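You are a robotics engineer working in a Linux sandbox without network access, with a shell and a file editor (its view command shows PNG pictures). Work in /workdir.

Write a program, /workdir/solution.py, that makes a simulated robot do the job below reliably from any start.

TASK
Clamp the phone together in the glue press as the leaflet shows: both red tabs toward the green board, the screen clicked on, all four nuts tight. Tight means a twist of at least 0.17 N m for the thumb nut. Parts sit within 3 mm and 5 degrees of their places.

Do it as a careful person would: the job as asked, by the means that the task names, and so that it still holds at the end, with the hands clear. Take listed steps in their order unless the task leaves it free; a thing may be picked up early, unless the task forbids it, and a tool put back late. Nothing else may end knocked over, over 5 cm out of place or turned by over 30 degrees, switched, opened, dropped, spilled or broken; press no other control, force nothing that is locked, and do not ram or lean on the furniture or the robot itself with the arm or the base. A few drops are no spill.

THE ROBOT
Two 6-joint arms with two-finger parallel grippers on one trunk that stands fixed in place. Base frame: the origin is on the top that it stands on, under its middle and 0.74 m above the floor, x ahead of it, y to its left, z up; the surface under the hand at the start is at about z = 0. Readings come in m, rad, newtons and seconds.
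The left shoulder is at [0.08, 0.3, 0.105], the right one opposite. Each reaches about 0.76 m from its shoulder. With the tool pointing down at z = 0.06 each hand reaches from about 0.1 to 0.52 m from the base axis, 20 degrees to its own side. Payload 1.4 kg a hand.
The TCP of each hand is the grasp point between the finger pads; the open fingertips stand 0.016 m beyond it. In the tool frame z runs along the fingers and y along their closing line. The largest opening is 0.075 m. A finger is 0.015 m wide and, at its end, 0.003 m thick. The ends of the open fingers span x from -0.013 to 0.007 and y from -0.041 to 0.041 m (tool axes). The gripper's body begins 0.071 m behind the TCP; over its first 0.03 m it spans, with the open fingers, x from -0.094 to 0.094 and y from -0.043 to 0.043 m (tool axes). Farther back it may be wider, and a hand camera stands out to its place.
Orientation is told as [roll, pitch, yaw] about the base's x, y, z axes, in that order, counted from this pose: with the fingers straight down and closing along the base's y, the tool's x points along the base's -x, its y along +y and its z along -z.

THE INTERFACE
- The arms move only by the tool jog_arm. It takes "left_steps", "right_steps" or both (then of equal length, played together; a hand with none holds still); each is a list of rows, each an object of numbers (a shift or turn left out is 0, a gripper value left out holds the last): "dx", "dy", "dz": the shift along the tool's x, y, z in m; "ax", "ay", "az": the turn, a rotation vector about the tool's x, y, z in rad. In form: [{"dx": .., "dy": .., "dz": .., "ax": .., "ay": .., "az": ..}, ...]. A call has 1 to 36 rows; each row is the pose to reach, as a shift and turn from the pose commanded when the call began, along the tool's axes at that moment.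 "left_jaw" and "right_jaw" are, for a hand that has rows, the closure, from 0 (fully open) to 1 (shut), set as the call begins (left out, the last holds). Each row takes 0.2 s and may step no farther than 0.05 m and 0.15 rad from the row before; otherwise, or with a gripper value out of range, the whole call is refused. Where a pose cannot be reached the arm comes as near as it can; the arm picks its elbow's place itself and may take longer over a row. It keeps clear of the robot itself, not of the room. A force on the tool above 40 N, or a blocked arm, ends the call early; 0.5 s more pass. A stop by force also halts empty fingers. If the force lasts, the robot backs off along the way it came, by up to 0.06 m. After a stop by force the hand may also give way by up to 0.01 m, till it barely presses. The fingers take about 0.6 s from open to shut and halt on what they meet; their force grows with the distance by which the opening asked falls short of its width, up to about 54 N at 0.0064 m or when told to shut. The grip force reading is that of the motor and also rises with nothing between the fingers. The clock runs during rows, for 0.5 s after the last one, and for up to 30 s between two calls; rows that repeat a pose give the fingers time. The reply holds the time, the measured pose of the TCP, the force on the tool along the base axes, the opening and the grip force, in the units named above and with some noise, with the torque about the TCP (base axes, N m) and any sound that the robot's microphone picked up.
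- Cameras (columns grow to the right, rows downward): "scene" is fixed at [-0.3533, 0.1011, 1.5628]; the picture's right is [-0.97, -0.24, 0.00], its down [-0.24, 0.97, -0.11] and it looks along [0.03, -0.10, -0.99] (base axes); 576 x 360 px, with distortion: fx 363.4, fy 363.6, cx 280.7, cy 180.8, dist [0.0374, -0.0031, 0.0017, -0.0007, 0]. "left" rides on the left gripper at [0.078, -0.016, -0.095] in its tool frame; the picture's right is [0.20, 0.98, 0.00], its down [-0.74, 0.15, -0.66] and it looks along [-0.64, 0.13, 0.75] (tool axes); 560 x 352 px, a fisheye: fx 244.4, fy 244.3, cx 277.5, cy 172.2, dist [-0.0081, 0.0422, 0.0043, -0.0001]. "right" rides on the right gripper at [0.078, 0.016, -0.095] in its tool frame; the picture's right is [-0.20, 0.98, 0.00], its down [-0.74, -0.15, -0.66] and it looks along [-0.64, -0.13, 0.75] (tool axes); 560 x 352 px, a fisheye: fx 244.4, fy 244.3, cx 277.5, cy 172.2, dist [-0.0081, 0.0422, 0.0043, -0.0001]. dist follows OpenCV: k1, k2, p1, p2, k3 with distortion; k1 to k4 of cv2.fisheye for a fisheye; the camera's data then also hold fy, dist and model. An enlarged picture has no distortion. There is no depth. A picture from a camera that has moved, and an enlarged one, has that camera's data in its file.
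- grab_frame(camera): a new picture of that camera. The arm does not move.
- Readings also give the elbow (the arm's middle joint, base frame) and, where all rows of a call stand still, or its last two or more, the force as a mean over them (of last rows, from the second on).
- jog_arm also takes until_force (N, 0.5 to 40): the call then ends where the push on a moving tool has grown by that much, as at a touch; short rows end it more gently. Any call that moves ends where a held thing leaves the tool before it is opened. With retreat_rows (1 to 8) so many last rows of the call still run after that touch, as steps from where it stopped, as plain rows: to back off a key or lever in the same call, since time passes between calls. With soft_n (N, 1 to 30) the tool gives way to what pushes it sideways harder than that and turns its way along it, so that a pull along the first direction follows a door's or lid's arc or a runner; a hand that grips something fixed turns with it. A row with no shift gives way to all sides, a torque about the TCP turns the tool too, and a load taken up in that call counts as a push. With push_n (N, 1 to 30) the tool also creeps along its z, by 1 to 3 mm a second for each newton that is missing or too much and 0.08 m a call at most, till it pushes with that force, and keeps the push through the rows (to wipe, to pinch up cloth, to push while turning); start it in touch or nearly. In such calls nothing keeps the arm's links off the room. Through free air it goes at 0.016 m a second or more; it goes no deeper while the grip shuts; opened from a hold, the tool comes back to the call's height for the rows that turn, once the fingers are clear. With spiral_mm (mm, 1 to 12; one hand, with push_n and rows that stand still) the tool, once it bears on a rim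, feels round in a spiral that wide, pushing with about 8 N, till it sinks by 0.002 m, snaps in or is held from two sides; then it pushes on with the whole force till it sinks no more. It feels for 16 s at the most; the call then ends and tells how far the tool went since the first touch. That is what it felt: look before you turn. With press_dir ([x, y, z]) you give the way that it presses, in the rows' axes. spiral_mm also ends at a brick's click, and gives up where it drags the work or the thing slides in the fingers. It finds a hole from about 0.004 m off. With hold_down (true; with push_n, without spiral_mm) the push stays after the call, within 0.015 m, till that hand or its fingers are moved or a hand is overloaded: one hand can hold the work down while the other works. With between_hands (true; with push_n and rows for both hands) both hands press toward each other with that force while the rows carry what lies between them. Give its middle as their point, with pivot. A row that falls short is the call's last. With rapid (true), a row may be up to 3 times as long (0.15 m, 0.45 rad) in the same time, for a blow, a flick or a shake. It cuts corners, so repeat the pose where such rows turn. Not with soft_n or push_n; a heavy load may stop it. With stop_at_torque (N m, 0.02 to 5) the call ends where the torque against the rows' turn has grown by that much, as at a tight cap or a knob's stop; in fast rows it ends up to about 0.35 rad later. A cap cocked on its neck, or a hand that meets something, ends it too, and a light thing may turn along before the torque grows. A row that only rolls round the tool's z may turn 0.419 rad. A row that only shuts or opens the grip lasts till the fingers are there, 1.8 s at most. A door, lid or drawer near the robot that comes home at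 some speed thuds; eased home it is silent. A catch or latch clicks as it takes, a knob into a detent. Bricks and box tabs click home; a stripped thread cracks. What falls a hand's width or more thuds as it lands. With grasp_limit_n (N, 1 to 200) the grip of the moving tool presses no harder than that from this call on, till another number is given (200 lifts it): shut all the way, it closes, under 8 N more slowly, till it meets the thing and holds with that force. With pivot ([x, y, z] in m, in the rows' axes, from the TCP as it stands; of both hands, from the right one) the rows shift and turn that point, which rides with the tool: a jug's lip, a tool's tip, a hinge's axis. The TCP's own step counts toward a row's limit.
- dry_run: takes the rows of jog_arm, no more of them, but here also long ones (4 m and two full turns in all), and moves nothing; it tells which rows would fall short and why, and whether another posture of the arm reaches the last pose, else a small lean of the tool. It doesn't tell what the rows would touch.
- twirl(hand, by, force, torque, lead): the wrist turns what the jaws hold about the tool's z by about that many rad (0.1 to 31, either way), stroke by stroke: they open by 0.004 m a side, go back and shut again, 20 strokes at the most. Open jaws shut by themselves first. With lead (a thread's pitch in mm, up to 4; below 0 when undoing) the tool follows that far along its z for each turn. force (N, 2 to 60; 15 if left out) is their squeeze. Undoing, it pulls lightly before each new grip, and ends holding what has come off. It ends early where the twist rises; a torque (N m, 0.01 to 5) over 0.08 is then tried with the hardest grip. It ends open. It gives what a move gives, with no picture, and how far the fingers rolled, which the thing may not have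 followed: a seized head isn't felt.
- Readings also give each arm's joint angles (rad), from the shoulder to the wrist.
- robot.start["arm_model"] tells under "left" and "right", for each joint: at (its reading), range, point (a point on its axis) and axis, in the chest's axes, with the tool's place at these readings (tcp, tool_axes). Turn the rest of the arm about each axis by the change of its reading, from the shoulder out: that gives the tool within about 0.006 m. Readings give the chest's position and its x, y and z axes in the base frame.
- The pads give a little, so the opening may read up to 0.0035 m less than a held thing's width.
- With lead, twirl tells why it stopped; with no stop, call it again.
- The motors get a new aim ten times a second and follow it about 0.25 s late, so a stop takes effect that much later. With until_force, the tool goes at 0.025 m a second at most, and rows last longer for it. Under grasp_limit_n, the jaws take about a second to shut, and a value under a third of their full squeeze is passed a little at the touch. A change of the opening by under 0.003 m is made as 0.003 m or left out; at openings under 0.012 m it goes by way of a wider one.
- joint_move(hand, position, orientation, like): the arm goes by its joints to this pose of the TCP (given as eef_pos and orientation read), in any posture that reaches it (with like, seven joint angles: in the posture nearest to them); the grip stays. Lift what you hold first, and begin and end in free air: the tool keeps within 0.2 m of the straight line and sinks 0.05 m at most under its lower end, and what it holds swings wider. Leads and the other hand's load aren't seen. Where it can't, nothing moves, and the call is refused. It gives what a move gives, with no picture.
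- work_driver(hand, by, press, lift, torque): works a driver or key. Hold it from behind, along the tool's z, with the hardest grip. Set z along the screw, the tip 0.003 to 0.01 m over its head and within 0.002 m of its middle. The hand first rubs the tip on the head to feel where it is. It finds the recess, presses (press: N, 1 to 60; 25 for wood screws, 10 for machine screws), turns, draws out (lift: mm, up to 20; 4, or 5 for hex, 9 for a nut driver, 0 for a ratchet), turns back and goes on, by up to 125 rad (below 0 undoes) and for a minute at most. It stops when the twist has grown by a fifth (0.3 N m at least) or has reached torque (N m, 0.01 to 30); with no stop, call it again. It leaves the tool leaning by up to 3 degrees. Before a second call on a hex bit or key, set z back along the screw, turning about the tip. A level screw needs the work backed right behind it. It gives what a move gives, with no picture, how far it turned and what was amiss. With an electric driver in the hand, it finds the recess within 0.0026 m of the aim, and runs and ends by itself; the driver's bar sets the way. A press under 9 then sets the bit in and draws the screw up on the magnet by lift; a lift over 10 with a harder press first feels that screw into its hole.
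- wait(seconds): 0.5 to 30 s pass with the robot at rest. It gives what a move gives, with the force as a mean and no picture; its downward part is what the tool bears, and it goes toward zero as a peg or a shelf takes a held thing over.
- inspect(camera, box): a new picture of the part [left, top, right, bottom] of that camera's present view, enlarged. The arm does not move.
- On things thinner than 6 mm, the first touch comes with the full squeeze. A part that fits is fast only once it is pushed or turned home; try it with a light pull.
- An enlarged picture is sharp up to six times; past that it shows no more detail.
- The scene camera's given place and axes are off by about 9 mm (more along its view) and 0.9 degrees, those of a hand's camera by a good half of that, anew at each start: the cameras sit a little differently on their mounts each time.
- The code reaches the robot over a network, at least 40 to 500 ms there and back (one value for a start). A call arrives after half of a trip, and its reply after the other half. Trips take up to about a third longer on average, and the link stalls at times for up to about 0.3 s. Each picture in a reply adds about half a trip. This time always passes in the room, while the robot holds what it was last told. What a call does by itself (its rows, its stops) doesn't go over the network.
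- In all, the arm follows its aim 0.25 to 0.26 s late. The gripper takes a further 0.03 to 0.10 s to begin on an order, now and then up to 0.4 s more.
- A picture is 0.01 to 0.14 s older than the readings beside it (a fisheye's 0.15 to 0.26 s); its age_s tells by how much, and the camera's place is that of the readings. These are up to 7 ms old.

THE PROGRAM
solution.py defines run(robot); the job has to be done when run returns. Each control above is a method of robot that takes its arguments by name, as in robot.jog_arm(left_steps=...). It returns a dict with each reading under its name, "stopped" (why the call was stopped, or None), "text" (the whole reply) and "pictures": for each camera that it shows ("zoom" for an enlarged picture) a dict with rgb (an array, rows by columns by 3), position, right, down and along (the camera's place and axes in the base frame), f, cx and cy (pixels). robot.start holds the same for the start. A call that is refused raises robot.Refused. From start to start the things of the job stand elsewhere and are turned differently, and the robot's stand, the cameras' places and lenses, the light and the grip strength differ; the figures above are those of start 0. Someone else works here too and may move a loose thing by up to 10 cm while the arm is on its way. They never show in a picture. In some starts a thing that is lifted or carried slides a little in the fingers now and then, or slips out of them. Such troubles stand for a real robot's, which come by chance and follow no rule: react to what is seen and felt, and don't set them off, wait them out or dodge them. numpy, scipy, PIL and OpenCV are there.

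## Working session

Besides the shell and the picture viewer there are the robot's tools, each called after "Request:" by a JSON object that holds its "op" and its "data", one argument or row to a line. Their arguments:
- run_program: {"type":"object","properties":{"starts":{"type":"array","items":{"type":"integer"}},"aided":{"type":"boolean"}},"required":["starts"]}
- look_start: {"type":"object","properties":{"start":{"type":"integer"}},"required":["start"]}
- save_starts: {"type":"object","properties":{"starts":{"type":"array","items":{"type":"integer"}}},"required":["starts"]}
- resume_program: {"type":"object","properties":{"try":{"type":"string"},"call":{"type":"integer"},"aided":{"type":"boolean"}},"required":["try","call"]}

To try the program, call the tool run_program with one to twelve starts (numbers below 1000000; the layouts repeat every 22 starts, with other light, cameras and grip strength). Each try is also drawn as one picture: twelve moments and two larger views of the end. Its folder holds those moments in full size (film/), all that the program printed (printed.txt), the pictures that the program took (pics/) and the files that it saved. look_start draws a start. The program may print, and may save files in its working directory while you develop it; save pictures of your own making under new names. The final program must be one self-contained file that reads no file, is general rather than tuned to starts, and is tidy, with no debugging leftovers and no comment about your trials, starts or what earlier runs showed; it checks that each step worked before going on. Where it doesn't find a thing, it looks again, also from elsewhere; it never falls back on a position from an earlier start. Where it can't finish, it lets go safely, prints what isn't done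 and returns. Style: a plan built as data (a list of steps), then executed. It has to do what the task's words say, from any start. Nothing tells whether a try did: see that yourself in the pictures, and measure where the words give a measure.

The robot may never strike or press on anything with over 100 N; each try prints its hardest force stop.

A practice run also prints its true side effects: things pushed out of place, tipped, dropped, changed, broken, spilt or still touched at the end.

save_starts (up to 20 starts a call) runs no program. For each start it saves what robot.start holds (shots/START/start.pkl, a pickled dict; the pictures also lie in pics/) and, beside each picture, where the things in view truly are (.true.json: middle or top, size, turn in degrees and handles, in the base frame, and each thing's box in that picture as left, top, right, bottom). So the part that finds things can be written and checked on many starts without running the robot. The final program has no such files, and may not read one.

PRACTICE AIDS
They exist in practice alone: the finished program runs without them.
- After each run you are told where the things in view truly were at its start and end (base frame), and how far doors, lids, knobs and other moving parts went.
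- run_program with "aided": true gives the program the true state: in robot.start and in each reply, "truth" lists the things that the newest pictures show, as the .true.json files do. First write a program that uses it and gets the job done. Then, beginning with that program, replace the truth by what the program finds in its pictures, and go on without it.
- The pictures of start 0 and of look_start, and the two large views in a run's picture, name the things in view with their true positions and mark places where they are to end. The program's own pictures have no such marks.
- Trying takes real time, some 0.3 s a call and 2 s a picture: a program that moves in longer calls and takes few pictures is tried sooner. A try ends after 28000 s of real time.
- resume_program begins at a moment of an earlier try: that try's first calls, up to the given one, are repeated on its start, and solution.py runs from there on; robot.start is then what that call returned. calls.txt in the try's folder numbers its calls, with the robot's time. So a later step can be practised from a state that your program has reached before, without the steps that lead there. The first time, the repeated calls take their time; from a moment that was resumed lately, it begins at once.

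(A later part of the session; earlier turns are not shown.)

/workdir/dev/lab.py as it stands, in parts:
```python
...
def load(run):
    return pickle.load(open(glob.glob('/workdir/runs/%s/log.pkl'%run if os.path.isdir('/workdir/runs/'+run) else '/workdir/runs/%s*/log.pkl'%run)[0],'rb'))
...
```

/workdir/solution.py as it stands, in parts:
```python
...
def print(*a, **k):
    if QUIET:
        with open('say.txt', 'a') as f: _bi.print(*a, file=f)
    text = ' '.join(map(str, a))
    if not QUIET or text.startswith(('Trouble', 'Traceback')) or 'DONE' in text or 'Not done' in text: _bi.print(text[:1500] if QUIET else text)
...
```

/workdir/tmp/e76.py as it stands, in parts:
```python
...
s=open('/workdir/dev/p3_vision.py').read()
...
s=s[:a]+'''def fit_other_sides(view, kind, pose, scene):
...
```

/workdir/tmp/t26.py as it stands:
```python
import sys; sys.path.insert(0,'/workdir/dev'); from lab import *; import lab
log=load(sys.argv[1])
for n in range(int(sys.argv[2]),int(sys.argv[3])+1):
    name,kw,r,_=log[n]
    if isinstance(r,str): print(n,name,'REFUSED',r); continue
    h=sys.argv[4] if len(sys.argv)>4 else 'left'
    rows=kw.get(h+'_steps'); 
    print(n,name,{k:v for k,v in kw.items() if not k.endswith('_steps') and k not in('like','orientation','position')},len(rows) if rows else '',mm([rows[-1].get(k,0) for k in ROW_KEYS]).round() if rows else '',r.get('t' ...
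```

```bash
cd /workdir && cp tmp/final_v2.py solution.py; cut -c1-220 runs/033_start59/say.txt | sed -n '/stop 2/,$p' | head -40; python tmp/t26.py 033_start59 62 80 | cut -c1-260; sed -n 966,1003p solution.py; sed -n 1032,1150p solution.py
```

```text
[#55 t=149 r=304] ===== put end stop 2 on its pins cpu 88
[#55 t=149 r=307] plan left battery relay to [270. -30.   0.   0.   0.   0.] cost 0.35 hold [-6.   0.  16.8  0.   0.   0. ] open 0.0501
[#58 t=158 r=321] things GONE []
[#60 t=166 r=336]   print 1.0 1.0 [0. 0. 0. 0. 0. 0.]
[#60 t=166 r=336]   close 1.0 151 [ 1.63  1.06 -2.4   0.94  2.82  0.45] at [283.23 206.13  10.65   0.46   0.49  15.74] f 926
[#62 t=171 r=341]   down [ 1.62  0.39  0.57 -0.08 -0.33  0.12] [1.8, 0.1, 8.4]
[#63 t=177 r=349]   grip 0.0399 21.9 [-0.49  0.   -0.75  0.   -0.2   0.  ]
Trouble: the battery is not in the fingers.
[#64 t=179 r=354] TROUBLE 
[#68 t=183 r=364] things 
     battery        [281. 205.  12.   0.  -3.  23.] merit 84 NEW GONE []
[#68 t=183 r=368] plan left battery relay to [270. -30.   0.   0.   0.   0.] cost 1.64 hold [-13.    0.   16.8   0.    0.    0. ] open 0.0501
[#71 t=194 r=383] things GONE []
[#73 t=201 r=397]   print 0.99 0.98 [-0.02 -0.04 -0.02  0.01 -0.01  0.  ]
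[#73 t=201 r=397]   close 0.99 152 [ 0.59 -0.17 -1.73  0.34  3.34  0.09] at [281.05 204.13  10.86   0.14   0.68  23.41] f 930
[#75 t=206 r=402]   down [ 0.28  0.83  0.55 -0.15 -0.26  0.13] [1.2, -0.4, 5.2]
[#76 t=208 r=405]   grip 0.0357 21.3 [-0.58  0.   -0.57  0.   -0.21  0.  ]
[#81 t=217 r=426] plan left end stop direct cost 2.53 hold [ 20.51  -0.    24.47  43.55  -0.   174.67] open 0.0339
[#84 t=224 r=439] things 
     thumb nut      [343.  -7.   3.   0.  -1.  -0.] merit 30 NEW GONE ['thumb nut']
[#86 t=229 r=449]   close 0.96 178 [-1.82  3.57 -0.96  0.08  0.28  0.2 ] at [485.69 -17.02   2.86  -1.15   0.47  99.91] f 813
[#89 t=236 r=457]   down [-0.93  0.48 -0.8   0.05 -0.    0.04] [-1.7, 1.3, -1.1]
[#90 t=237 r=460]   grip 0.0194 42.2 [ 0.02  0.   -0.29  0.    0.09  0.  ]
[#94 t=244 r=479]   press 0.89 681 [-1.21  2.11 -1.85  0.62  0.24  0.14] f 438
[#94 t=244 r=480]   load 2 0.89 136 [ 7.46  0.57  3.87 -0.89 -0.81  0.42]
[#94 t=244 r=480]   off [ 4.16 -0.28  7.02 -0.57  0.43  0.43]
[#97 t=247 r=489]   press 0.91 731 [-0.19  0.47 -0.39  0.27  0.12 -0.05] f 429
[#97 t=247 r=490]   load 2 0.89 136 [ 7.4   0.56  3.96 -0.93 -0.83  0.44]
[#97 t=247 r=490]   off [-1.01 -1.15  0.55  0.03 -0.26 -0.09]
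[#100 t=259 r=516]   settled [-0.67  0.22  0.92  0.12  0.13  0.02]
[#102 t=263 r=523]   lowered 6.1 [-0.38  0.57 -0.67 -0.04  0.09  0.11] [-0.8, -0.4, -2.4]
[#103 t=264 r=526]   lowered 0.0 [-0.78 -0.54 -0.53  0.07 -0.1  -0.2 ] [-2.2, 1.0, 9.8]
[#109 t=270 r=539]   press 0.93 857 [ 0.32  0.73 -0.44  0.21 -0.02 -0.  ] f 407
[#109 t=270 r=540]   seat end stop 1.0 186 [-0.24  0.22 -0.12 -0.23  0.13  0.06]
[#111 t=278 r=552] DONE cpu 123
[#111 t=278 r=552] end
62 jog_arm {'until_force': 14.0} 4 [ 2. -4. 10.  1.  0.  1.] 170.9 [0.2693, 0.204, 0.0281] [0.056, -0.093, 0.255] 0.0509 [1.8, 0.1, 8.4] None
63 jog_arm {'left_jaw': 1.0, 'grasp_limit_n': 25} 2 [0. 0. 0. 0. 0. 0.] 176.7 [0.2713, 0.2021, 0.0277] [0.04, -0.094, 0.255] 0.0399 [0.7, -0.6, 7.7] None
64 jog_arm {} 5 [ -2.   0. -14.   0.  -0.  -0.] 178.8 [0.2651, 0.2076, 0.0406] [0.068, -0.087, 0.248] 0.0137 [-0.3, 0.0, -0.8] None
65 joint_move {'hand': 'left'}   179.7 [0.2673, 0.2063, 0.0403] [0.059, -0.091, 0.255] 0.0 [-0.6, 1.0, 0.1] None
66 jog_arm {} 7 [ -6.   4. -64.   0.  -0.  -0.] 181.7 [0.2672, 0.2062, 0.1033] [0.06, -0.089, 0.253] 0.0 [1.8, -0.5, -0.4] None
67 jog_arm {'left_jaw': 0.0} 4 [-2. -1.  7. -0. -0. -0.] 183.1 [0.2667, 0.2066, 0.0987] [0.065, -0.087, 0.253] 0.0749 [-0.9, 1.4, -1.1] None
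68 grab_frame {'camera': 'left'}   None None None None None None
69 jog_arm {} 4 [ 2.  1. -7. -0.  1.  0.] 192.0 [0.2669, 0.2058, 0.1038] [0.063, -0.087, 0.251] 0.0749 [-0.1, 0.4, -2.2] None
70 jog_arm {'left_jaw': 0.0} 5 [ 6. -7.  5.  1.  6. -9.] 193.6 [0.2637, 0.1992, 0.1001] [0.042, 0.004, 0.4] 0.0749 [-1.1, 0.2, 0.8] None
71 grab_frame {'camera': 'left'}   None None None None None None
72 jog_arm {'left_jaw': 0.33199999999999996} 6 [-1. -3. 59.  2. -0.  1.] 201.1 [0.2612, 0.198, 0.0407] [0.025, 0.012, 0.396] 0.0502 [0.7, -0.4, 0.9] None
73 inspect {'camera': 'left', 'box': [208, 140, 350, 156]}   None None None None None None
74 jog_arm {} 4 [-1. -0.  2. -2.  3. -0.] 204.0 [0.2637, 0.1979, 0.0376] [0.047, 0.061, 0.395] 0.0502 [-2.0, 0.6, -0.7] None
75 jog_arm {'until_force': 14.0} 4 [-4.  1. 11. -1. -1. -0.] 205.5 [0.2644, 0.198, 0.0294] [0.054, 0.065, 0.396] 0.0502 [1.2, -0.4, 5.2] None
76 jog_arm {'left_jaw': 1.0, 'grasp_limit_n': 25} 2 [0. 0. 0. 0. 0. 0.] 207.5 [0.2643, 0.1982, 0.0295] [0.056, 0.065, 0.396] 0.0357 [0.7, 0.8, 4.1] None
77 jog_arm {} 5 [  3.  -0. -15.   0.   1.   0.] 209.1 [0.2666, 0.1981, 0.0422] [0.058, 0.063, 0.395] 0.0353 [0.1, 0.1, -1.9] None
78 jog_arm {} 16 [  86. -204.   10.   -1.   -2.   23.] 213.0 [0.2591, -0.0214, 0.0286] [0.053, 0.049, -0.016] 0.0353 [0.1, -0.6, 0.8] None
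79 jog_arm {'until_force': 14.0} 6 [-2.  0. 12. -0. -0. -1.] 214.8 [0.2608, -0.0213, 0.0192] [0.057, 0.047, -0.014] 0.0353 [-1.3, 3.3, 3.8] None
80 jog_arm {'left_jaw': 0.43866666666666665} 2 [0. 0. 0. 0. 0. 0.] 216.0 [0.2603, -0.0194, 0.0194] [0.067, 0.051, -0.012] 0.0422 [-2.6, 2.5, 4.8] None
    def read(self, reply):
        """Takes the joint angles from a reply, sharpened by its finer reading of the pose."""
        self.reply, self.opening = reply, reply[self.hand + "_gripper_width"]
        self.listen(reply)
        joints = np.array(reply[self.hand + "_joint angles"])[JOINTS]
        axes = Rotation.from_euler("xyz", reply[self.hand + "_orientation"]).as_matrix() @ DOWN
        pose, slopes = self.chain(joints)
        trust = np.array([8, 8, 8, 0.7, 0.7, 0.7])
        miss, slopes = gap(frame(reply[self.hand + "_eef_pos"], axes), pose) * trust, slopes * trust[:, None]
        self.joints = joints + np.linalg.solve(slopes.T @ slopes + np.eye(6), slopes.T @ miss)

    def listen(self, reply):
        self.sounds += re.findall("snap|pop|crack", str(reply.get("heard")))
        return reply

    def twist(self):
        """The torque against a clockwise turn of the upright hand, with the wrist's own drag in it."""
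        return self.reply[self.hand + "_ft_torque"][2]

    def holds(self):
        return -5 * MM < self.opening - self.load.kind.span(self.grip) < 4 * MM

    def look(self, points=None):
        """A picture from this hand: all that it sees, or enlarged around the points."""
        riders = [(hand_model(round(self.opening / MM)), self.fingers)]
        if points is None:
            picture = self.listen(self.robot.grab_frame(camera=self.hand))["pictures"][self.hand]
            return View(picture, self.camera(), self.balance, riders)
        whole = View(self.robot.start["pictures"][self.hand], self.camera())
        local = carry(inverse(whole.pose), points)
        plane = np.clip(local[:, :2] / np.maximum(local[:, 2:], 1e-3), -1.0, 1.0)
        middle, half = (plane.max(0) + plane.min(0)) / 2, max(0.3, np.ptp(plane, axis=0).max() / 2 * 1.06)
        low, high = whole.pixels(middle + np.array([[-half, 0], [half, 0]]))
        row = np.clip((low[1] + high[1]) / 2, 8, whole.size[1] - 8)
        box = np.clip([low[0], row - 8, high[0], row + 8], 0, np.tile(whole.size, 2))
        reply = self.listen(self.robot.inspect(camera=self.hand, box=[int(round(edge)) for edge in box]))
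        return View(reply["pictures"]["zoom"], self.camera(), self.balance, riders)

    def steps(self, poses):
        """The rows that command these poses, as a call's argument."""
        steps = [gap(inverse(self.command) @ pose, np.eye(4)).round(7) for pose in poses]
        return {self.hand + "_steps": [dict(zip(ROW_KEYS, map(float, step))) for step in steps]}

    def would_follow(self, path):
        """Whether the robot, which keeps clear of itself, says that it would follow these joint angles."""
        with contextlib.suppress(self.robot.Refused):
            return "fall short" not in self.robot.dry_run(
                **self.steps([self.chain(joints)[0] for joints in path]))["text"]
        return True

    def jog(self, poses, **options):
        """Commands each of these poses for a row. Returns whether no stop ended that."""
        self.read(self.robot.jog_arm(**self.steps(poses), **options))
        self.command, stopped = poses[-1], self.reply["stopped"]
        if stopped or "out of reach" in self.reply["text"]:
            self.relax()
        return not stopped

    def play(self, path, **options):
        """Commands each of these joint angles for a row. Returns whether no stop ended that."""
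        poses = [self.chain(joints)[0] for joints in path]
        rows = []
        for before, pose in zip([self.command] + poses, poses):
            step = gap(pose, before)
            count = int(max(norm(step[:3]) / 0.047, norm(step[3:]) / 0.145) / (3 if "rapid" in options else 1)) + 1
            rows += [nudged(before, step * (k + 1) / count) for k in range(count)]
        for first in range(0, len(rows), 36):
            free = self.jog(rows[first:first + 36], **options)
            if self.load and not self.holds():
                raise Trouble(f"the {self.load.kind.name} is not in the fingers")
            if not free:
                return False
        return True

    def relax(self):
        """Commands the pose in which the arm stands. That ends any push, and makes the command known again."""
        self.command = self.chain(self.joints)[0]
        with contextlib.suppress(self.robot.Refused):
            self.read(self.robot.joint_move(hand=self.hand, position=self.reply[self.hand + "_eef_pos"],
                                            orientation=self.reply[self.hand + "_orientation"],
                                            like=self.reply[self.hand + "_joint angles"]))

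    def push(self, force):
        """Presses straight down with that force for a while."""
        down = self.tool()[:3, :3].T @ (0, 0, -1)
        self.jog([self.command] * 14, push_n=force, press_dir=down.tolist())
        self.relax()

    def jaw(self, opening, **options):
        return {self.hand + "_jaw": float(np.clip(1 - opening / WIDEST, 0, 1)), **options}

    def lead(self, goal, start=None):
        """The command that brings each joint from start to the goal in spite of its friction."""
        return goal + FRICTION * np.clip((goal - (self.joints if start is None else start)) / 0.002, -1, 1)

    def trace(self, path, rest=3, **options):
        """Goes from the first of these joint angles through the others, and rests some rows at the last."""
        commands = [self.lead(b, a) for a, b in zip(path, path[1:])]
        return self.play(commands + commands[-1:] * rest, **options)

    def feel_round(self, goal, radius=3.5 * MM):
        """Circles about joint angles a little deeper than the hand can go, so that its load finds its guides."""
        shares = np.linspace(0.2, 1, 31)
        shifts = [flat(yaw=8 * np.pi * share)[:3, 0] * share * radius for share in shares]
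        self.trace([self.joints, goal, *(self.nearest(frame(shift) @ self.tool(goal), goal) for shift in shifts), goal])

    def glide(self, goal, stride=3 * MM, **options):
        """Goes slowly and straight to these joint angles. Returns the tool's remaining gap to them."""
        count = int(norm(gap(self.tool(goal), self.tool()) * LEVER) / stride) + 1
        end = self.lead(goal)
        self.play([end + (self.joints - goal) * (count - k - 1) / count for k in range(count)] + [end] * 2, **options)
        return gap(self.tool(goal), self.tool())

    def reach(self, goal, stride=3 * MM, tolerance=2 * MM):
        """Glides until it touches something. The joints' friction can feel like that, so it goes on while it gains."""
        miss = gap(self.tool(goal), self.tool())
        for _ in range(3):
            before, miss = norm(miss[:3]), self.glide(goal, stride, until_force=TOUCH)
            if norm(miss[:3]) < tolerance or norm(miss[:3]) > before - MM:
                break
        return miss

    def get_down(self, tool, kind):
        """Lowers the open fingers beside a thing of that kind, to this pose of the tool."""
        miss = self.reach(self.nearest(tool, self.joints), 4 * MM)
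        if miss[2] < -3 * MM or norm(miss[:2]) > 5 * MM:
            raise Trouble(f"the fingers did not get down beside the {kind.name}")

    def rise(self, height):
        self.glide(self.nearest(raised(self.tool(), height), self.joints), 5 * MM)

    def shift_jaws(self, opening, **options):
        """Opens or shuts the fingers while the arm holds its command."""
        self.jog([self.command] * 2, **self.jaw(opening, **options))

    def settle(self, goal, shake=SHAKE, tolerance=0.6 * MM, tries=3):
        """Comes to rest at these joint angles, with a dying shake that frees the joints' friction."""
        swings = [goal + shake * size * (-1) ** k for k, size in enumerate(np.linspace(1, 0.28, 6))]
        for _ in range(tries):
            if not self.play([joints for joints in swings for _ in range(2)] + [goal] * 3):
                raise Trouble("the hand met something")
            miss = gap(self.chain(goal)[0], self.chain(self.joints)[0])
            size = norm(miss * LEVER)
            self.command = nudged(self.command, -miss * 0.3)
            if size < tolerance:
                return


# ---------------------------------------------------------------- the bench: what lies where

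CRUISE, CELL = 0.082, 0.003
TRUNK = Model([prism(circle(84, -30, sides=12), 0, 600, "black"), prism(circle(110, -30, sides=12), 0, 30, "black"),
               *(prism(circle(90, 60, y, sides=12), 0, 130, "black") for y in (300, -300)),
               *(prism(rectangle(72, 200, 60, y), 0, 20, "black") for y in (300, -300))], 8.0)
MAST = np.array([[-0.03, 0, 0], [-0.03, 0, 0.6]])
# Balls around the gripper's body, its camera and its fingers, that the robot keeps off itself.
HAND_BALLS = np.array([[-44, -30, -80, 60], [-44, 30, -80, 60], [78, 0, -95, 26], [0, -25, 0, 30], [0, 25, 0, 30]]) * MM
```

```bash
cd /workdir && sed -n 52,82p runs/032_start59/calls.txt | tr '\n' ';'; echo; sed -n 52,82p runs/033_start59/calls.txt | tr '\n' ';'; echo; ls runs/033_start59/pics | grep png | tail -14 | tr '\n' ' '; python - <<'E'
import json
for n in ('072_left','075_zoom','085_left'):
    d=json.load(open('/workdir/runs/032_start59/pics/%s.json'%n)); print(n,{k:d[k] for k in d if k in('position','along','right','age_s')})
E
grep -n "def battery_solids" -A12 solution.py; grep -n "def press_solids" -A16 solution.py; sed -n 1406,1590p solution.py
```

```text
52 147.5 s jog_arm;53 147.5 s grab_frame;54 147.7 s inspect;55 153.1 s jog_arm;56 155.3 s jog_arm;57 155.4 s grab_frame;58 162.8 s jog_arm;59 163.0 s inspect;60 166.1 s jog_arm;61 167.7 s jog_arm;62 169.5 s jog_arm;63 171.1 s jog_arm;64 173.7 s jog_arm;65 174.5 s joint_move;66 175.3 s joint_move;67 177.2 s jog_arm;68 177.2 s grab_frame;69 188.6 s jog_arm;70 192.2 s jog_arm;71 192.3 s grab_frame;72 198.1 s jog_arm;73 201.5 s jog_arm;74 201.6 s grab_frame;75 208.3 s jog_arm;76 211.7 s jog_arm;77 211.8 s grab_frame;78 217.6 s jog_arm;79 222.8 s jog_arm;80 222.9 s grab_frame;81 227.9 s jog_arm;82 227.9 s inspect;
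52 147.6 s jog_arm;53 148.9 s jog_arm;54 149.0 s grab_frame;55 149.2 s inspect;56 155.1 s jog_arm;57 157.5 s jog_arm;58 157.6 s grab_frame;59 166.1 s jog_arm;60 166.3 s inspect;61 169.4 s jog_arm;62 170.9 s jog_arm;63 176.7 s jog_arm;64 178.8 s jog_arm;65 179.7 s joint_move;66 181.7 s jog_arm;67 183.1 s jog_arm;68 183.2 s grab_frame;69 192.0 s jog_arm;70 193.6 s jog_arm;71 193.6 s grab_frame;72 201.1 s jog_arm;73 201.2 s inspect;74 204.0 s jog_arm;75 205.5 s jog_arm;76 207.5 s jog_arm;77 209.1 s jog_arm;78 213.0 s jog_arm;79 214.8 s jog_arm;80 216.0 s jog_arm;81 217.4 s jog_arm;82 220.6 s jog_arm;
070_zoom.png 074_left.png 077_zoom.png 086_left.png 090_left.png 092_zoom.png 105_left.png 108_zoom.png 116_left.png 117_zoom.png 119_left.png 120_zoom.png 132_left.png 133_zoom.png 072_left {'position': [0.2015, 0.1676, 0.2042], 'right': [-0.4407, 0.8972, 0.0267], 'along': [0.5304, 0.2843, -0.7987], 'age_s': 0.167}
075_zoom {'position': [0.1944, 0.1662, 0.1409], 'right': [-0.4413, 0.8973, 0.0106], 'along': [0.5793, 0.2937, -0.7604], 'age_s': 0.18}
085_left {'position': [0.2105, 0.0147, 0.2029], 'right': [-0.2588, 0.9638, 0.0643], 'along': [0.5863, 0.2096, -0.7825], 'age_s': 0.158}
287:def battery_solids():
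288-    yield prism(rectangle(65, 36), 0, 4.5, "dark", "none")
289-    yield mark(rectangle(64.1, 35.3), 4.5, "black")
290-    yield mark(rectangle(12.45, 18.1, 25.95), 4.75, "red")
291-
292-
293-def screen_solids():
294-    yield prism(rectangle(PHONE_LENGTH, 58.1, round_by=7.6), 0, 1.9, "black")
295-    yield mark(rectangle(14.4, 18.35, 47), 2.1, "red")
296-
297-
298-def plate_solids():
299-    yield prism(rectangle(123, 58.1), 0, 6, "steel", "none")
259:def press_solids():
260-    yield slab(200, 125, 0, 12, 2.7, "blue", "upper")
261-    yield slab(92, 42.1, 12, 19.9, 1.2, "black")
262-    for sx, sy in SIGNS:
263-        yield mark(circle(9, 90 * sx, 53.1 * sy), 12.05, "steel")
264-        yield peg(4.6, 2.8, PIN_X * sx, PIN_Y * sy, 12, 19.1, 22.1)
265-        yield peg(5.5, 4.1, STUD_X * sx, STUD_Y * sy, 12, 58.35, 59.05)
266-
267-
268-def stop_solids():
269-    wall = [(-9.7, 0), (-9.7, 26), (8.3, 26), (10.2, 22), (10.2, 0)]
270-    ear = [(37.85, 0), (37.85, 26), (31.9, 26), (30, 22), (30, 0)]
271-    yield Solid([(x, y, z) for x in (-37.85, 37.85) for y, z in wall], "orange")
272-    for side in (1, -1):
273-        yield Solid([(side * x, y, z) for y in (10.2, 22.1) for x, z in ear], "orange")
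274-        yield mark(circle(5.6, side * PIN_Y, 0), 26, "hole")
275-
    def first_views(self):
        """The pictures that the arms have learned from, placed by all that they have learned."""
        for arm in self.arms:
            arm.relearn(self.press.pose)
            for joints, view in arm.first_views:
                view.pose, view.riders = arm.camera(joints), [(hand_model(round(WIDEST / MM)), arm.fingers)]
        return [view for arm in self.arms for _, view in arm.first_views]

    def anchor(self):
        """Moves the press and the leaflet so that, on the whole, shoulders and hands are where they are read."""
        shoulders = [(carry(arm.base, arm.points[0]), arm.points[0]) for arm in self.arms]
        hands = [(arm.tool(joints)[:3, 3], arm.chain(joints)[0][:3, 3])
                 for arm in self.arms for joints, _ in arm.first_views]
        seen, read = np.array(shoulders * 4 + hands)[..., :2].swapaxes(0, 1)
        turn = nearest_rotation((read - read.mean(0)).T @ (seen - seen.mean(0)))
        for thing in (self.press, self.leaflet):
            thing.pose = flat(*read.mean(0), 0, yaw_of(turn)) @ flat(*-seen.mean(0)) @ thing.pose

    def find_leaflet(self):
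        views, spread = self.first_views(), [0.04, 0.04, 0.002, 0.003, 0.003, 0.06]
        fits = [fit_pose(views, LEAFLET.model, self.leaflet.pose @ flat(x, y), spread, (), (24, 14, 8, 4, 2))
                for x in (-0.08, -0.04, 0, 0.04, 0.08) for y in (-0.05, -0.025, 0, 0.025)]
        best = max(fits, key=lambda fit: fit.count)
        if best.support > 0.45:
            self.leaflet.pose = best.pose

    # Finding the parts

    def notice(self, *views):
        """Brings the loose things, and the map of bare table, up to date with these whole pictures."""
        loose = self.loose()
        settled = [thing for thing in self.things if thing not in loose]
        buried = [thing for thing in settled if thing.lies_under(settled)]
        claims, sure = [], list(settled)
        for thing in loose:
            plain = [view for view in views if plainly_shows(view, thing.kind, thing.pose, self.scene(thing))]
            fits = filter(None, [refit(view, thing.kind, thing.pose, self.scene(thing), 4 * MM, 0.05)
                                 for view in plain])
            best = max(fits, key=lambda fit: fit.merit, default=None)
            if best and (best.merit > 0.5 * thing.merit or not alike(thing.kind, best.pose, thing.pose, 0.008, 0.15)):
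                thing.pose, thing.merit = best.pose, best.merit
            if best or not plain:
                claims.append(thing)
            if best and best.support > 0.85 and best.merit > 25:
                thing.trusted = True
                sure.append(thing)
        for view in views:
            for kind in self.sought:
                if lacks(sure, kind):
                    explained = functools.partial(self.explained, without(buried, sure), kind)
                    claims += [Thing(kind, fit.pose, fit.merit)
                               for fit in detect(view, kind, self.scene(*loose), skip=explained)]
        self.things = settled
        for claim in sorted(claims, key=lambda thing: -thing.merit * (1.3 if thing in loose else 1)):
            if (lacks(self.things, claim.kind) and (claim in loose or claim.merit > 8)
                    and not any(map(claim.rivals, without(buried, self.things)))):
                self.things.append(claim)
        for thing in loose:
            if thing not in self.things:
                self.miss(thing)
        for thing in self.loose():
            if thing not in loose:
                self.missing = without(akin(self.missing, thing.kind)[:1], self.missing)
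        for view in views:
            self.map_table(view)

    def sharpen(self, view, thing, fit):
        """Refines a close fit of the thing by its print, if that is known."""
        if fit and thing.kind in self.prints:
            self.prints[thing.kind].sharpen(view, fit, self.scene(thing))
        return fit

    def learn_print(self, view, thing, fit):
        """Learns the battery's print from a close fit of it, unless it is known about as well."""
        if thing.kind is BATTERY:
            new = Print(view, BATTERY.model, fit, self.scene(thing))
            old = self.prints.setdefault(BATTERY, new)
            if (new.sound, new.merit) > (old.sound, 1.5 * old.merit):
                self.prints[BATTERY] = new

    def check_side(self, view, nut, fit):
        """Makes sure, by a close picture and the nut's fit in it, that the nut lies on the side supposed."""
        sides = fit_other_sides(view, nut.kind, (fit or nut).pose, self.scene(nut))
        kind, best = max(sides, key=lambda side: side[1].weight * side[1].support, default=(None, None))
        if best and best.weight * best.support > (1.1 * fit.weight * fit.support + 2 if fit else 35):
            nut.kind, nut.pose, nut.trusted = kind, best.pose, True
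            raise Trouble("a nut lies on another side than it seemed")

    def knows_well(self, kind):
        return kind not in self.prints or self.prints[kind].sound

    def miss(self, thing):
        """Notes that a thing is no longer where it was. A nut may then have fallen on its side."""
        self.things = without([thing], self.things)
        if thing.trusted:
            self.missing.append(thing)
            if thing.kind.upright is NUT:
                self.sought = [*STOCK, LYING_NUT]
            self.watched[norm(self.cells - thing.pose[:3, 3]) < 0.2] = False

    def explained(self, sure, kind, point):
        """Whether the kind's colour at this point belongs to the leaflet's print or to one of the sure things."""
        x, y, _ = carry(inverse(self.leaflet.pose), point)
        return (y > LEAFLET.model.low[1] + 0.005 and (abs(x) < 0.25 or y > 0.05)
                or any(thing.kind.colour == kind.colour and thing.covers(point, 0.012) for thing in sure))

    def map_table(self, view):
        pixels = view.project(self.cells)
        index = np.flatnonzero(view.shows(pixels) & (unit(view.pose[:3, 3] - self.cells)[:, 2] > 0.6))
        for part in np.array_split(index, len(index) // 20000 + 1) if len(index) else ():
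            bare = sample(view.shade("table"), pixels[None, part])[0] > 0.5
            self.bare[part[bare]] = self.watched[part[bare]] = True

    def search(self, origin, found, looks):
        """Looks over the table until found() is true: at the least watched places, and near the origin, first."""
        spots = [np.array([x, y, 0]) for x in (0.03, 0.17, 0.31, 0.45) for y in np.linspace(-0.45, 0.45, 7)]
        spots = [origin * [1, 1, 0]] + [spot for spot in spots if TRUNK.distance(spot[None] + 0.01)[0] > 0.02]
        near = [norm(self.cells - spot) < 0.1 for spot in spots]
        for _ in range(looks):
            if found():
                return
            lack = np.array([1 - self.watched[cells].sum() / max(cells.sum(), 1) for cells in near])
            if lack.max() < 0.1:
                self.watched[:] = False
            best = np.argmax(lack - 0.8 * norm(spots - spots[0]) - (lack < 0.1))
            self.watched |= near[best]
            self.look_at(spots[best])

    def find(self, kind):
        """Looks for what has gone missing, and for a loose thing of this kind if none is known."""
        for thing in list(self.missing):
            self.search(thing.pose[:3, 3], lambda: thing not in self.missing, 4)
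        self.missing = []
        self.search(self.press.pose[:3, 3], lambda: akin(self.loose(), kind), 14)
        if not akin(self.loose(), kind):
            raise Trouble(f"no {kind.name} is to be seen")

    def look_at(self, point):
        """Takes a whole picture of the table around the point, from as straight above as may be."""
        for arm in sorted(self.arms, key=lambda arm: norm(point - arm.points[0]) + 0.1 * arm.parked):
            choices = list(self.viewpoints(arm, point))
            if choices:
                self.travel(arm, min(choices, key=lambda joints: norm(arm.camera(joints)[:2, 3] - point[:2])
                                     + 0.03 * norm(joints - arm.joints) + 0.04 * random.random()), **arm.jaw(WIDEST))
                return self.notice(arm.look())


def without(some, things):
    return [thing for thing in things if thing not in some]


def akin(things, kind):
    """Those of the things that are of this kind, on whichever side they lie."""
    return [thing for thing in things if thing.kind.upright is kind.upright]


def lacks(things, kind):
    return len(akin(things, kind)) < STOCK[kind.upright]


def bones(arm, joints):
    """The places of the arm's joints, and the middles of the balls around its wrist and hand."""
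    tool, points, _ = arm.skeleton(joints)
    return points, np.vstack([points[3:], carry(tool, HAND_BALLS[:, :3])])


def detours(arm, first, last):
    """Corners of ways between these joint angles: direct, drawn in or reaching out, the hand turned early or late."""
    def outward(joints):
        return np.r_[arm.tool(joints)[:2, 3] - arm.points[0, :2], 0]

    def moved(joints, radius):
        return arm.nearest(frame(unit(outward(joints)) * radius - outward(joints)) @ arm.tool(joints), joints)

    yield first, last
    farthest = max(norm(outward(first)), norm(outward(last)))
    swings = []
    for radius in (0.32, 0.24, 0.19, farthest + 0.03, farthest + 0.07):
        swings.append((moved(first, radius), moved(last, radius)))
        yield first, *swings[-1], last
    for start, end in [(first, last), *swings]:
        yield first, start, np.r_[start[:5], end[5]], end, last
        yield first, start, np.r_[end[:5], start[5]], end, last
```

```bash
cd /workdir && sed -n 449,545p solution.py; sed -n '/^def detect/,/^class Print/p' solution.py; sed -n 2133,2153p solution.py; sed -n 2221,2244p solution.py
```

```text
    def shade(self, colour):
        """How much each pixel looks like that colour, from 0 to 1."""
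        if colour not in self.shades:
            hue, saturation, value = np.moveaxis(self.hsv, 2, 0)
            if colour in HUES:
                middle, spread, least = HUES[colour]
                shade = (ramp(np.abs(wrapped(hue - middle, 360)), spread * 1.2, spread * 0.8)
                         * ramp(saturation, least - 0.08, least + 0.08) * ramp(value, 18, 30))
            elif colour == "knurl":
                disc = cv2.getStructuringElement(cv2.MORPH_ELLIPSE, (int(0.026 * self.f) * 2 + 1,) * 2)
                glint = cv2.dilate(self.shade("brass"), disc) * np.maximum(
                    ramp(saturation, 0.33, 0.43) * (np.abs(hue - 48) < 16), ramp(value / np.median(value), 1.3, 1.45))
                shade = cv2.morphologyEx(np.maximum(self.shade("brass"), glint), cv2.MORPH_CLOSE, disc)
            elif colour == "black":
                shade = ramp(value, 75, 50) * ramp(saturation * value, 24, 14)
            elif colour == "inside":
                shade = ramp(value, 105, 75) * ramp(saturation * value, 40, 25)
            elif colour == "grey":
                warmth = (self.image[..., 0] - self.image[..., 2]) / np.maximum(value, 1)
                shade = ramp(value, 60, 85) * ramp(saturation, 0.3, 0.2) * ramp(warmth, 0.14, 0.08)
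            else:
                shade = (ramp(np.abs(hue - 42), 30, 20) * ramp(np.abs(saturation - 0.27), 0.22, 0.16)
                         * ramp(value, 45, 65))
            self.shades[colour] = shade.astype(np.float32)
        return self.shades[colour]


def camera_pose(picture):
    return frame(picture["position"], nearest_rotation(np.c_[picture["right"], picture["down"], picture["along"]]))


def colour_balance(picture):
    """The scaling that gives the table in this picture its standard colour."""
    view = View(picture, camera_pose(picture))
    pixels = view.project(table_grid(0.01))
    pixels = pixels[view.shows(pixels)][None]
    (hue, saturation, value), colours = sample(view.hsv, pixels)[0].T, sample(view.image, pixels)[0]
    warm = (np.abs(hue - 45) < 45) & (saturation < 0.5) & (value > 0.6 * np.percentile(value, 70))
    return TABLE_COLOUR / np.median(colours[warm] if warm.sum() > 50 else colours, axis=0)


def table_grid(step):
    """Points on the part of the table where the hands can work."""
    x, y = np.meshgrid(np.arange(-0.06, 0.57, step), np.arange(-0.54, 0.54, step))
    return np.c_[x.ravel(), y.ravel(), np.zeros(x.size)]


def fisheye_bend(plane, dist):
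    radius = np.maximum(norm(plane), 1e-9)
    angle = np.arctan(radius)
    return plane * (angle * np.polyval([*dist[::-1], 1], angle ** 2) / radius)[..., None]


def sample(image, pixels):
    pixels = pixels.astype(np.float32)
    return cv2.remap(image, pixels[..., 0], pixels[..., 1], cv2.INTER_LINEAR, borderMode=cv2.BORDER_REPLICATE)


def first_hits(camera, plane, scene):
    """Depth and colour of what the rays through these points meet first; scene holds (model, pose)."""
    rays = np.c_[plane, np.ones(len(plane))]
    depth, colour = np.full(len(rays), np.inf), np.full(len(rays), "", "U8")
    for model, pose in scene:
        local = inverse(pose) @ camera
        eye, turned = local[:3, 3], rays @ local[:3, :3].T
        near = np.flatnonzero(norm(np.cross(unit(turned), model.middle - eye)) < model.radius)
        if len(near):
            way, met = model.cast(eye, turned[near])
            closer = way < depth[near]
            depth[near[closer]], colour[near[closer]] = way[closer], met[closer]
    return depth, colour


def visible_edges(view, model, pose, scene):
    """The model's edge points that the view should show: index, place and outward normal."""
    local = inverse(view.pose) @ pose
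    eye = inverse(local)[:3, 3]
    facing = [np.sum(n * unit(eye - model.points), 1) for n in model.normals]
    grazing = ((np.sum(model.normals[0] * model.normals[1], 1) < 0.5) & (np.maximum(*facing) < 0.15)
               & np.isin(model.colours, GLOSSY))
    index = np.flatnonzero(np.where(model.rim, facing[0] > 0.15, ((facing[0] > 0) != (facing[1] > 0)) & ~grazing))
    points = carry(local, model.points[index])
    plane = points[:, :2] / np.maximum(points[:, 2:], 1e-4)
    keep = (points[:, 2] > 0.02) & view.shows(view.pixels(plane), 4)
    index, points, plane = index[keep], points[keep], plane[keep]

    def seen(directions):
        turned = directions @ local[:3, :3].T
        return turned[:, :2] - plane * turned[:, 2:]

    along = seen(model.tangents[index])
    normal = unit(along[:, ::-1] * [1, -1])
    inward = np.where((facing[0][index] > 0)[:, None], model.inward[0][index], model.inward[1][index])
    normal *= -np.sign(np.sum(normal * seen(inward), 1))[:, None]
    side = normal * 2.5 / view.f
    depth, colour = first_hits(view.pose, np.vstack([plane, plane + side, plane - side]), [(model, pose)])
    depth, colour = depth.reshape(3, -1), colour.reshape(3, -1)
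def detect(view, kind, scene, height=7 * MM, skip=lambda point: False):
    """Fits of the things of this kind that the view may show, best first; but not at points to skip."""
    found = []
    for outline in patches(view, kind):
        levels = [height, *heights_behind(view, outline, scene)]
        if any(all(map(skip, view.at_height(outline[:, 0], level + kind.spot[2]))) for level in levels):
            continue
        for level in levels:
            tried = []
            for pose in guesses(view, kind, outline, level, scene):
                if len(tried) < 2 + STOCK.get(kind, 1) and not any(alike(kind, pose, other, 0.012, 0.35)
                                                                   for other in tried):
                    tried.append(pose)
                    found.append(refit(view, kind, pose, scene, 5 * MM, 0.07))
    return sorted((fit for fit in found if fit and fit.contrast[0] > 0.44), key=lambda fit: -fit.merit)


class Print:
    def nearer_arm(self):
        return min(self.bench.arms,
                   key=lambda arm: norm(self.bench.press.pose[:3, 3] - arm.points[0]) + 0.15 * arm.parked)

    def fallen_in(self, seat):
        """A loose thing that already lies in the seat, if there is one."""
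        self.bench.find(seat.kind)
        return next((thing for thing in self.bench.loose(seat.kind)
                     if norm(self.offset(seat, thing)[1] * [1, 1, 0.5, 0.05, 0.05, 0.05]) < 4 * MM), None)

    def fit_part(self, seat):
        thing = None if seat.strict and seat.tries else self.fallen_in(seat)
        if not (thing and self.confirm(self.nearer_arm(), seat, thing)):
            grasp = self.fetch(seat.kind, self.way_to(seat), seat.tries > 0)
            self.insert(grasp, seat)
            seat.tries += 1
            if not self.confirm(grasp.arm, seat, self.let_go(grasp.arm)):
                raise Trouble(f"the {seat.kind.name} does not sit in its place")

    # The screen's clips

    def right_nuts(self):
        """Tips loose nuts that have tumbled, a quarter turn at a time, until they stand on their feet."""
        bench = self.bench
        for _ in range(5):
            bench.find(NUT)
            tumbled = bench.loose(LYING_NUT) + bench.loose(UPTURNED_NUT)
            if not tumbled:
                return
            grasp = self.fetch(tumbled[0].kind, self.planner.tipping)
            self.set_aside(grasp.arm, grasp.goal)
            bench.miss(grasp.thing)
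        raise Trouble("a nut does not stay on its foot")

    def start_nut(self, stud):
        """Sets a nut on the stud and turns it until a light pull shows that the thread holds it."""
        self.right_nuts()
        nut = self.fallen_in(stud)
        if nut is None:
            grasp = self.fetch(NUT, self.way_to(stud))
            if not any(self.catch_thread(grasp, stud) for _ in range(4)):
                raise Trouble("the nut does not catch its thread")
            nut = self.let_go(grasp.arm)
        nut.pose, nut.done, stud.thing = frame(stud.foot(self.bench.press.pose)), True, nut
```

```bash
cd /workdir && sed -n 1155,1321p solution.py; sed -n '/^def refit/,/^def detect/p' solution.py | head -70; ls dev
```

```text
class Thing:
    """A part and its pose, with the merit of the picture that gave it. Once in its place, it is done."""

    def __init__(self, kind, pose, merit=0.0):
        self.kind, self.pose, self.merit, self.done = kind, pose, merit, False
        self.trusted = False

    def clearance(self, model, pose):
        return clearance(model, pose, self.kind.model, self.pose)

    def covers(self, point, margin):
        """Whether the point lies over or under its patch of colour."""
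        point, patch = carry(inverse(self.pose), point)[:2], self.kind.patch[:, :2]
        return np.all((point > patch.min(0) - margin) & (point < patch.max(0) + margin))

    def lies_under(self, others):
        """Whether one of the others that are done hides its patch of colour."""
        above = [(other.kind.model, other.pose) for other in others if other.done and other.kind is not self.kind]
        return np.isfinite(first_hits(frame(carry(self.pose, self.kind.spot)), np.zeros((1, 2)), above)[0][0])

    def rivals(self, other):
        """Whether the two claim the same patch of colour, or the same room."""
        for first, second in ((self, other), (other, self)):
            if first.kind.colour == second.kind.colour and first.covers(carry(second.pose, second.kind.spot), 0.006):
                return True
        return self.kind is other.kind and self.clearance(other.kind.model, other.pose) < -3 * MM


class Bench:
    """Both arms, and what is known about the things on the table."""

    def __init__(self, robot):
        self.robot, self.sounds = robot, []
        self.arms = [Arm(robot, hand, self.sounds) for hand in HANDS]
        self.press, self.leaflet, self.ready = None, None, False
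        self.things, self.missing, self.prints, self.sought, self.balks = [], [], {}, list(STOCK), []
        self.cells = table_grid(CELL)
        self.cell_index = cKDTree(self.cells[:, :2])
        self.bare, self.watched = np.zeros(len(self.cells), bool), np.zeros(len(self.cells), bool)

    def scene(self, *left_out):
        """All that is known to be on the table or in a hand, as (model, pose) pairs."""
        for arm in self.arms:
            if arm.load:
                arm.load.pose = arm.tool() @ arm.grip
        return [(thing.kind.model, thing.pose) for thing in (self.press, self.leaflet, *self.things)
                if thing not in left_out]

    def loose(self, kind=None):
        held = [arm.load for arm in self.arms]
        return [thing for thing in self.things if not thing.done and thing not in held and kind in (None, thing.kind)]

    # Getting about

    def room(self, arm, joints):
        return min(self.outer_room(arm, joints), self.inner_room(arm, joints))

    def outer_room(self, arm, joints):
        """How far the hand and its load surely keep from the tall things."""
        other, doubt = self.other(arm), 0 if self.ready else 0.015 if arm.sightings else 0.045
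        tall = [(TRUNK, np.eye(4), 0), (hand_model(round(WIDEST / MM)), other.tool(other.idle()), 0),
                (LEAFLET.model, self.leaflet.pose, doubt), (WALL, self.leaflet.pose, doubt)]
        return min(clearance(*part, model, pose) - less for part in arm.body(joints) for model, pose, less in tall)

    def inner_room(self, arm, joints):
        """About how far the arm is from where the robot would halt it, to keep it off itself."""
        other = self.other(arm)
        (points, balls), (other_points, other_balls) = bones(arm, joints), bones(other, other.idle())
        gaps = [off_line(balls, *MAST) - 0.043, (norm(balls[:, None] - other_balls) - BALL_RADII).min(1) + 0.025]
        for foot, shoulder, elbow in (points[:3], other_points[:3]):
            gaps += [off_line(balls, foot * [1, 1, 0], foot) - 0.058, off_line(balls, shoulder, elbow) - 0.05]
        return min(np.min(gaps - BALL_RADII), off_line(np.linspace(points[2], points[3], 8), *MAST).min() - 0.075)

    def other(self, arm):
        return self.arms[arm is self.arms[0]]

    def aloft(self, arm, joints, height=CRUISE):
        """The joint angles that lift the hand straight up until all of it is at that height."""
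        for _ in range(3):
            lack = height - min(carry(pose, model.corners)[:, 2].min() for model, pose in arm.body(joints))
            if lack < MM:
                break
            joints = arm.nearest(raised(arm.tool(joints), lack), joints)
        return joints

    def route(self, arm, goal):
        """Joint angles that lead up, across and down to the goal."""
        if norm(gap(arm.tool(goal), arm.tool()) * [1, 1, 0, 0.05, 0.05, 0.05]) < 0.008:
            return between(arm, arm.joints, goal, 0.02)
        first, last = self.aloft(arm, arm.joints), self.aloft(arm, goal)
        return straight(arm, arm.joints, first) + self.crossing(arm, first, last) + straight(arm, last, goal)

    def crossing(self, arm, first, last):
        """The first way between these joint angles that keeps clear of the tall things, or else the roomiest."""
        wanted = np.clip(min(self.room(arm, first), self.room(arm, last)) - 2 * MM, 0.005 if self.ready else 0.02, 0.02)
        best = np.inf, None
        for corners in detours(arm, first, last):
            path = [self.aloft(arm, joints) for a, b in zip(corners, corners[1:]) for joints in between(arm, a, b)]
            lack = sum(max(0, wanted - self.room(arm, joints)) ** 2 for joints in path)
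            if lack < 0.8 * best[0]:
                best = lack, path
            if not lack:
                break
        return best[1]

    def travel(self, arm, goal, **options):
        """Takes the hand to these joint angles, with the other arm out of the way."""
        self.park(self.other(arm))
        self.drive(arm, goal, **options)

    def drive(self, arm, goal, **options):
        arm.parked = False
        if options and self.aloft(arm, arm.joints) is not arm.joints:
            self.drive(arm, self.aloft(arm, arm.joints, CRUISE + 4 * MM))
        for tolerance in (0.012, 0.018):
            if not arm.trace([arm.joints] + self.route(arm, goal), **options):
                arm.rise(0.02)
                break
            if norm(gap(arm.tool(goal), arm.tool()) * LEVER) < tolerance:
                return
            arm.relax()
        self.balks.append((arm, arm.tool(goal)))
        raise Trouble(f"the {arm.hand} arm did not get through")

    def balked(self, arm, tool):
        """How often the arm has not got through to this pose of the tool, at whichever height."""
        return sum(other is arm and norm(gap(tool, pose) * LEVER * [1, 1, 0, 1, 1, 1]) < 0.012
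                   for other, pose in self.balks)

    def allows(self, arm, tool):
        """Whether the robot would let the arm come to this pose of the tool, and to those right around it."""
        goal = arm.nearest(tool)
        if self.inner_room(arm, goal) > 0.025:
            return True
        self.park(self.other(arm))
        path = self.route(arm, goal)
        around = [arm.nearest(flat(1.5 * MM * x, 1.5 * MM * y) @ tool, goal) for x, y in SIGNS]
        return (min(self.outer_room(arm, joints) for joints in path)
                > min(3 * MM, self.outer_room(arm, arm.joints) - MM)
                and arm.would_follow(path[::-(len(path) // 30 + 1)][::-1] + around))

    def find_berths(self):
        """Finds how far each arm, drawn in, has room to swing outward."""
        for arm in self.arms:
            poses = [arm.rest(swing) for swing in np.linspace(-0.4, 1, 8)]
            free = list(itertools.takewhile(lambda joints: self.room(arm, joints) > 0.025, poses))
            arm.berth = (free or poses[:1])[-1]

    def park(self, arm):
        if not arm.parked:
            self.drive(arm, arm.berth, **arm.jaw(WIDEST))
            arm.parked = True

    def viewpoints(self, arm, point, distances=(0.24,)):
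        """Joint angles from which the hand's camera sees the point, clear of the fingers."""
        camera = inverse(arm.fingers)
        sight = camera[:3, :3] @ [0, -np.sin(0.3), np.cos(0.3)]
        for distance, turn, lean, roll in itertools.product(distances, (0, 0.7, -0.7, 1.4, -1.4), (0.1, 0.35, 0.6),
                                                            (0, 0.3, -0.3)):
            axes = (rotation((0, 0, arm.azimuth(point))) @ rotation((roll, -lean, 0)) @ rotation((0, 0, turn)) @ DOWN)
            pose = frame(point - axes @ (camera[:3, 3] + distance * sight), axes)
            joints = arm.solve(pose) if (axes @ sight)[2] < -0.6 else None
            if joints is not None and self.aloft(arm, joints) is joints and self.room(arm, joints) > 0.03:
                yield joints

    # Getting to know the press and the arms

def refit(view, kind, pose, scene, shift, turn, tilt=None):
    """Fits a thing that lies within about that shift and turn of the pose; None if it isn't there."""
    tilt = turn if tilt is None else tilt
    distance = norm(pose[:3, 3] - view.pose[:3, 3])
    reach = int(np.clip(1.5 * np.hypot(shift, turn * kind.model.radius) * view.f / distance, 4, 40))
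    reaches = [r for r in (reach, reach * 2 // 3, reach // 3) if r > 3] + [3, 2]
    spread = [shift] * 3 + [tilt, tilt, turn if kind.symmetry else 0.001]
    fit = fit_pose([view], kind.model, pose, spread, scene, reaches)
    fit.contrast = likeness(view, kind, fit.pose, scene)[:, 0]
    sharpness = min(1, view.scale(fit.pose[:3, 3]) * MM / 1.2)
    fit.merit = fit.count * (fit.support - 0.4) * fit.contrast.mean() * sharpness
    return fit if fit.support > 0.5 and fit.count > 15 and fit.contrast.mean() > 0.3 else None


def fit_resting(view, kind, pose, scene, shift=3 * MM):
    """Fits a thing in a close picture: level, unless it clearly leans. None if it isn't there."""
    turn = 0.04 if kind.symmetry else 0.001
    level = fit_closely([view], kind.model, levelled(pose), [shift] * 3 + [0.012, 0.012, turn], scene)
    leaning = fit_closely([view], kind.model, pose, [2 * shift] * 3 + [0.15, 0.15, 2 * turn], scene, 8 * MM)
    fit = leaning if leaning.weight > 1.12 * level.weight + 3 and leaning.support > level.support - 0.05 else level
    good = fit.support > 0.55 and fit.count > 20 and likeness(view, kind, fit.pose, scene).mean() > 0.25
    return fit if good else None


def fit_loose(view, kind, pose, scene):
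    """Fits a loose thing in a close picture, but not as standing on its end. None if it isn't there.

    After a weak fit it tries a long thing farther along, and a lying nut leaning.
    """
    fits, moves = [fit_resting(view, kind, pose, scene)], []
    if kind.length > WIDEST:
        moves = [flat(slide) for slide in (-0.026, -0.013, 0.013, 0.026)]
    elif kind is LYING_NUT:
        moves = [frame(kind.model.middle, rotation((0, lean, 0))) @ frame(-kind.model.middle)
                 for lean in (-0.8, -0.4, 0.4, 0.8)]
    if not (fits[0] and fits[0].support > 0.78):
        fits += [fit_resting(view, kind, pose @ move, scene) for move in moves]
    fits = [fit for fit in fits if fit and abs(fit.pose[2, 0]) < np.sin(np.radians(62))]
    return max(fits, key=lambda fit: fit.weight, default=None)


def fit_other_sides(view, kind, pose, scene):
    """Yields (kind, fit) for the other sides that a nut in a close picture may lie on."""
    for other in (NUT, UPTURNED_NUT, LYING_NUT):
        if other is kind:
            continue
        if LYING_NUT in (kind, other):
            starts = [fit.pose for fit in detect(view, other, scene, pose[2, 3],
                                                lambda point: norm(point[:2] - pose[:2, 3]) > 0.02)]
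        else:
            starts = [raised(pose, kind.spot[2] - other.spot[2])]
        fit = starts and fit_loose(view, other, starts[0], scene)
        if fit and norm(gap(fit.pose, pose)[:2]) < 0.015:
            yield other, fit


def alike(kind, pose, other, shift, turn):
    """Whether two poses of a thing are the same but for that shift and turn."""
    step = gap(pose, other)
    yaw = wrapped(yaw_of(pose) - yaw_of(other), 2 * np.pi / kind.symmetry) if kind.symmetry else 0
    return norm(step[:3]) < shift and abs(yaw) < turn and norm(pose[:3, 2] - other[:3, 2]) < turn


def plainly_shows(view, kind, pose, scene):
    """Whether a thing in that pose would show large enough, from above, and mostly uncovered."""
    middle = carry(pose, kind.model.middle)
    if not view.shows(view.project(carry(pose, kind.spot)), 8) or unit(view.pose[:3, 3] - middle)[2] < 0.6:
        return False
    edges = len(visible_edges(view, kind.model, pose, scene)[0])
    return view.scale(middle) * MM > 0.7 and edges > 0.15 * len(kind.model.points)
base.py
build.sh
e1.py
e10.py
e11.py
e12.py
e13.py
e14.py
e15.py
e16.py
e17.py
e2.py
e3.py
e4.py
e5.py
e6.py
e7.py
e8.py
e9.py
ed.py
final.py
full.py
lab.py
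p0_geom.py
p1_model.py
p2_parts.py
p3_vision.py
p4_arm.py
p5_bench.py
p6_grasp.py
p7_work.py
rec.py
wrap.py
```

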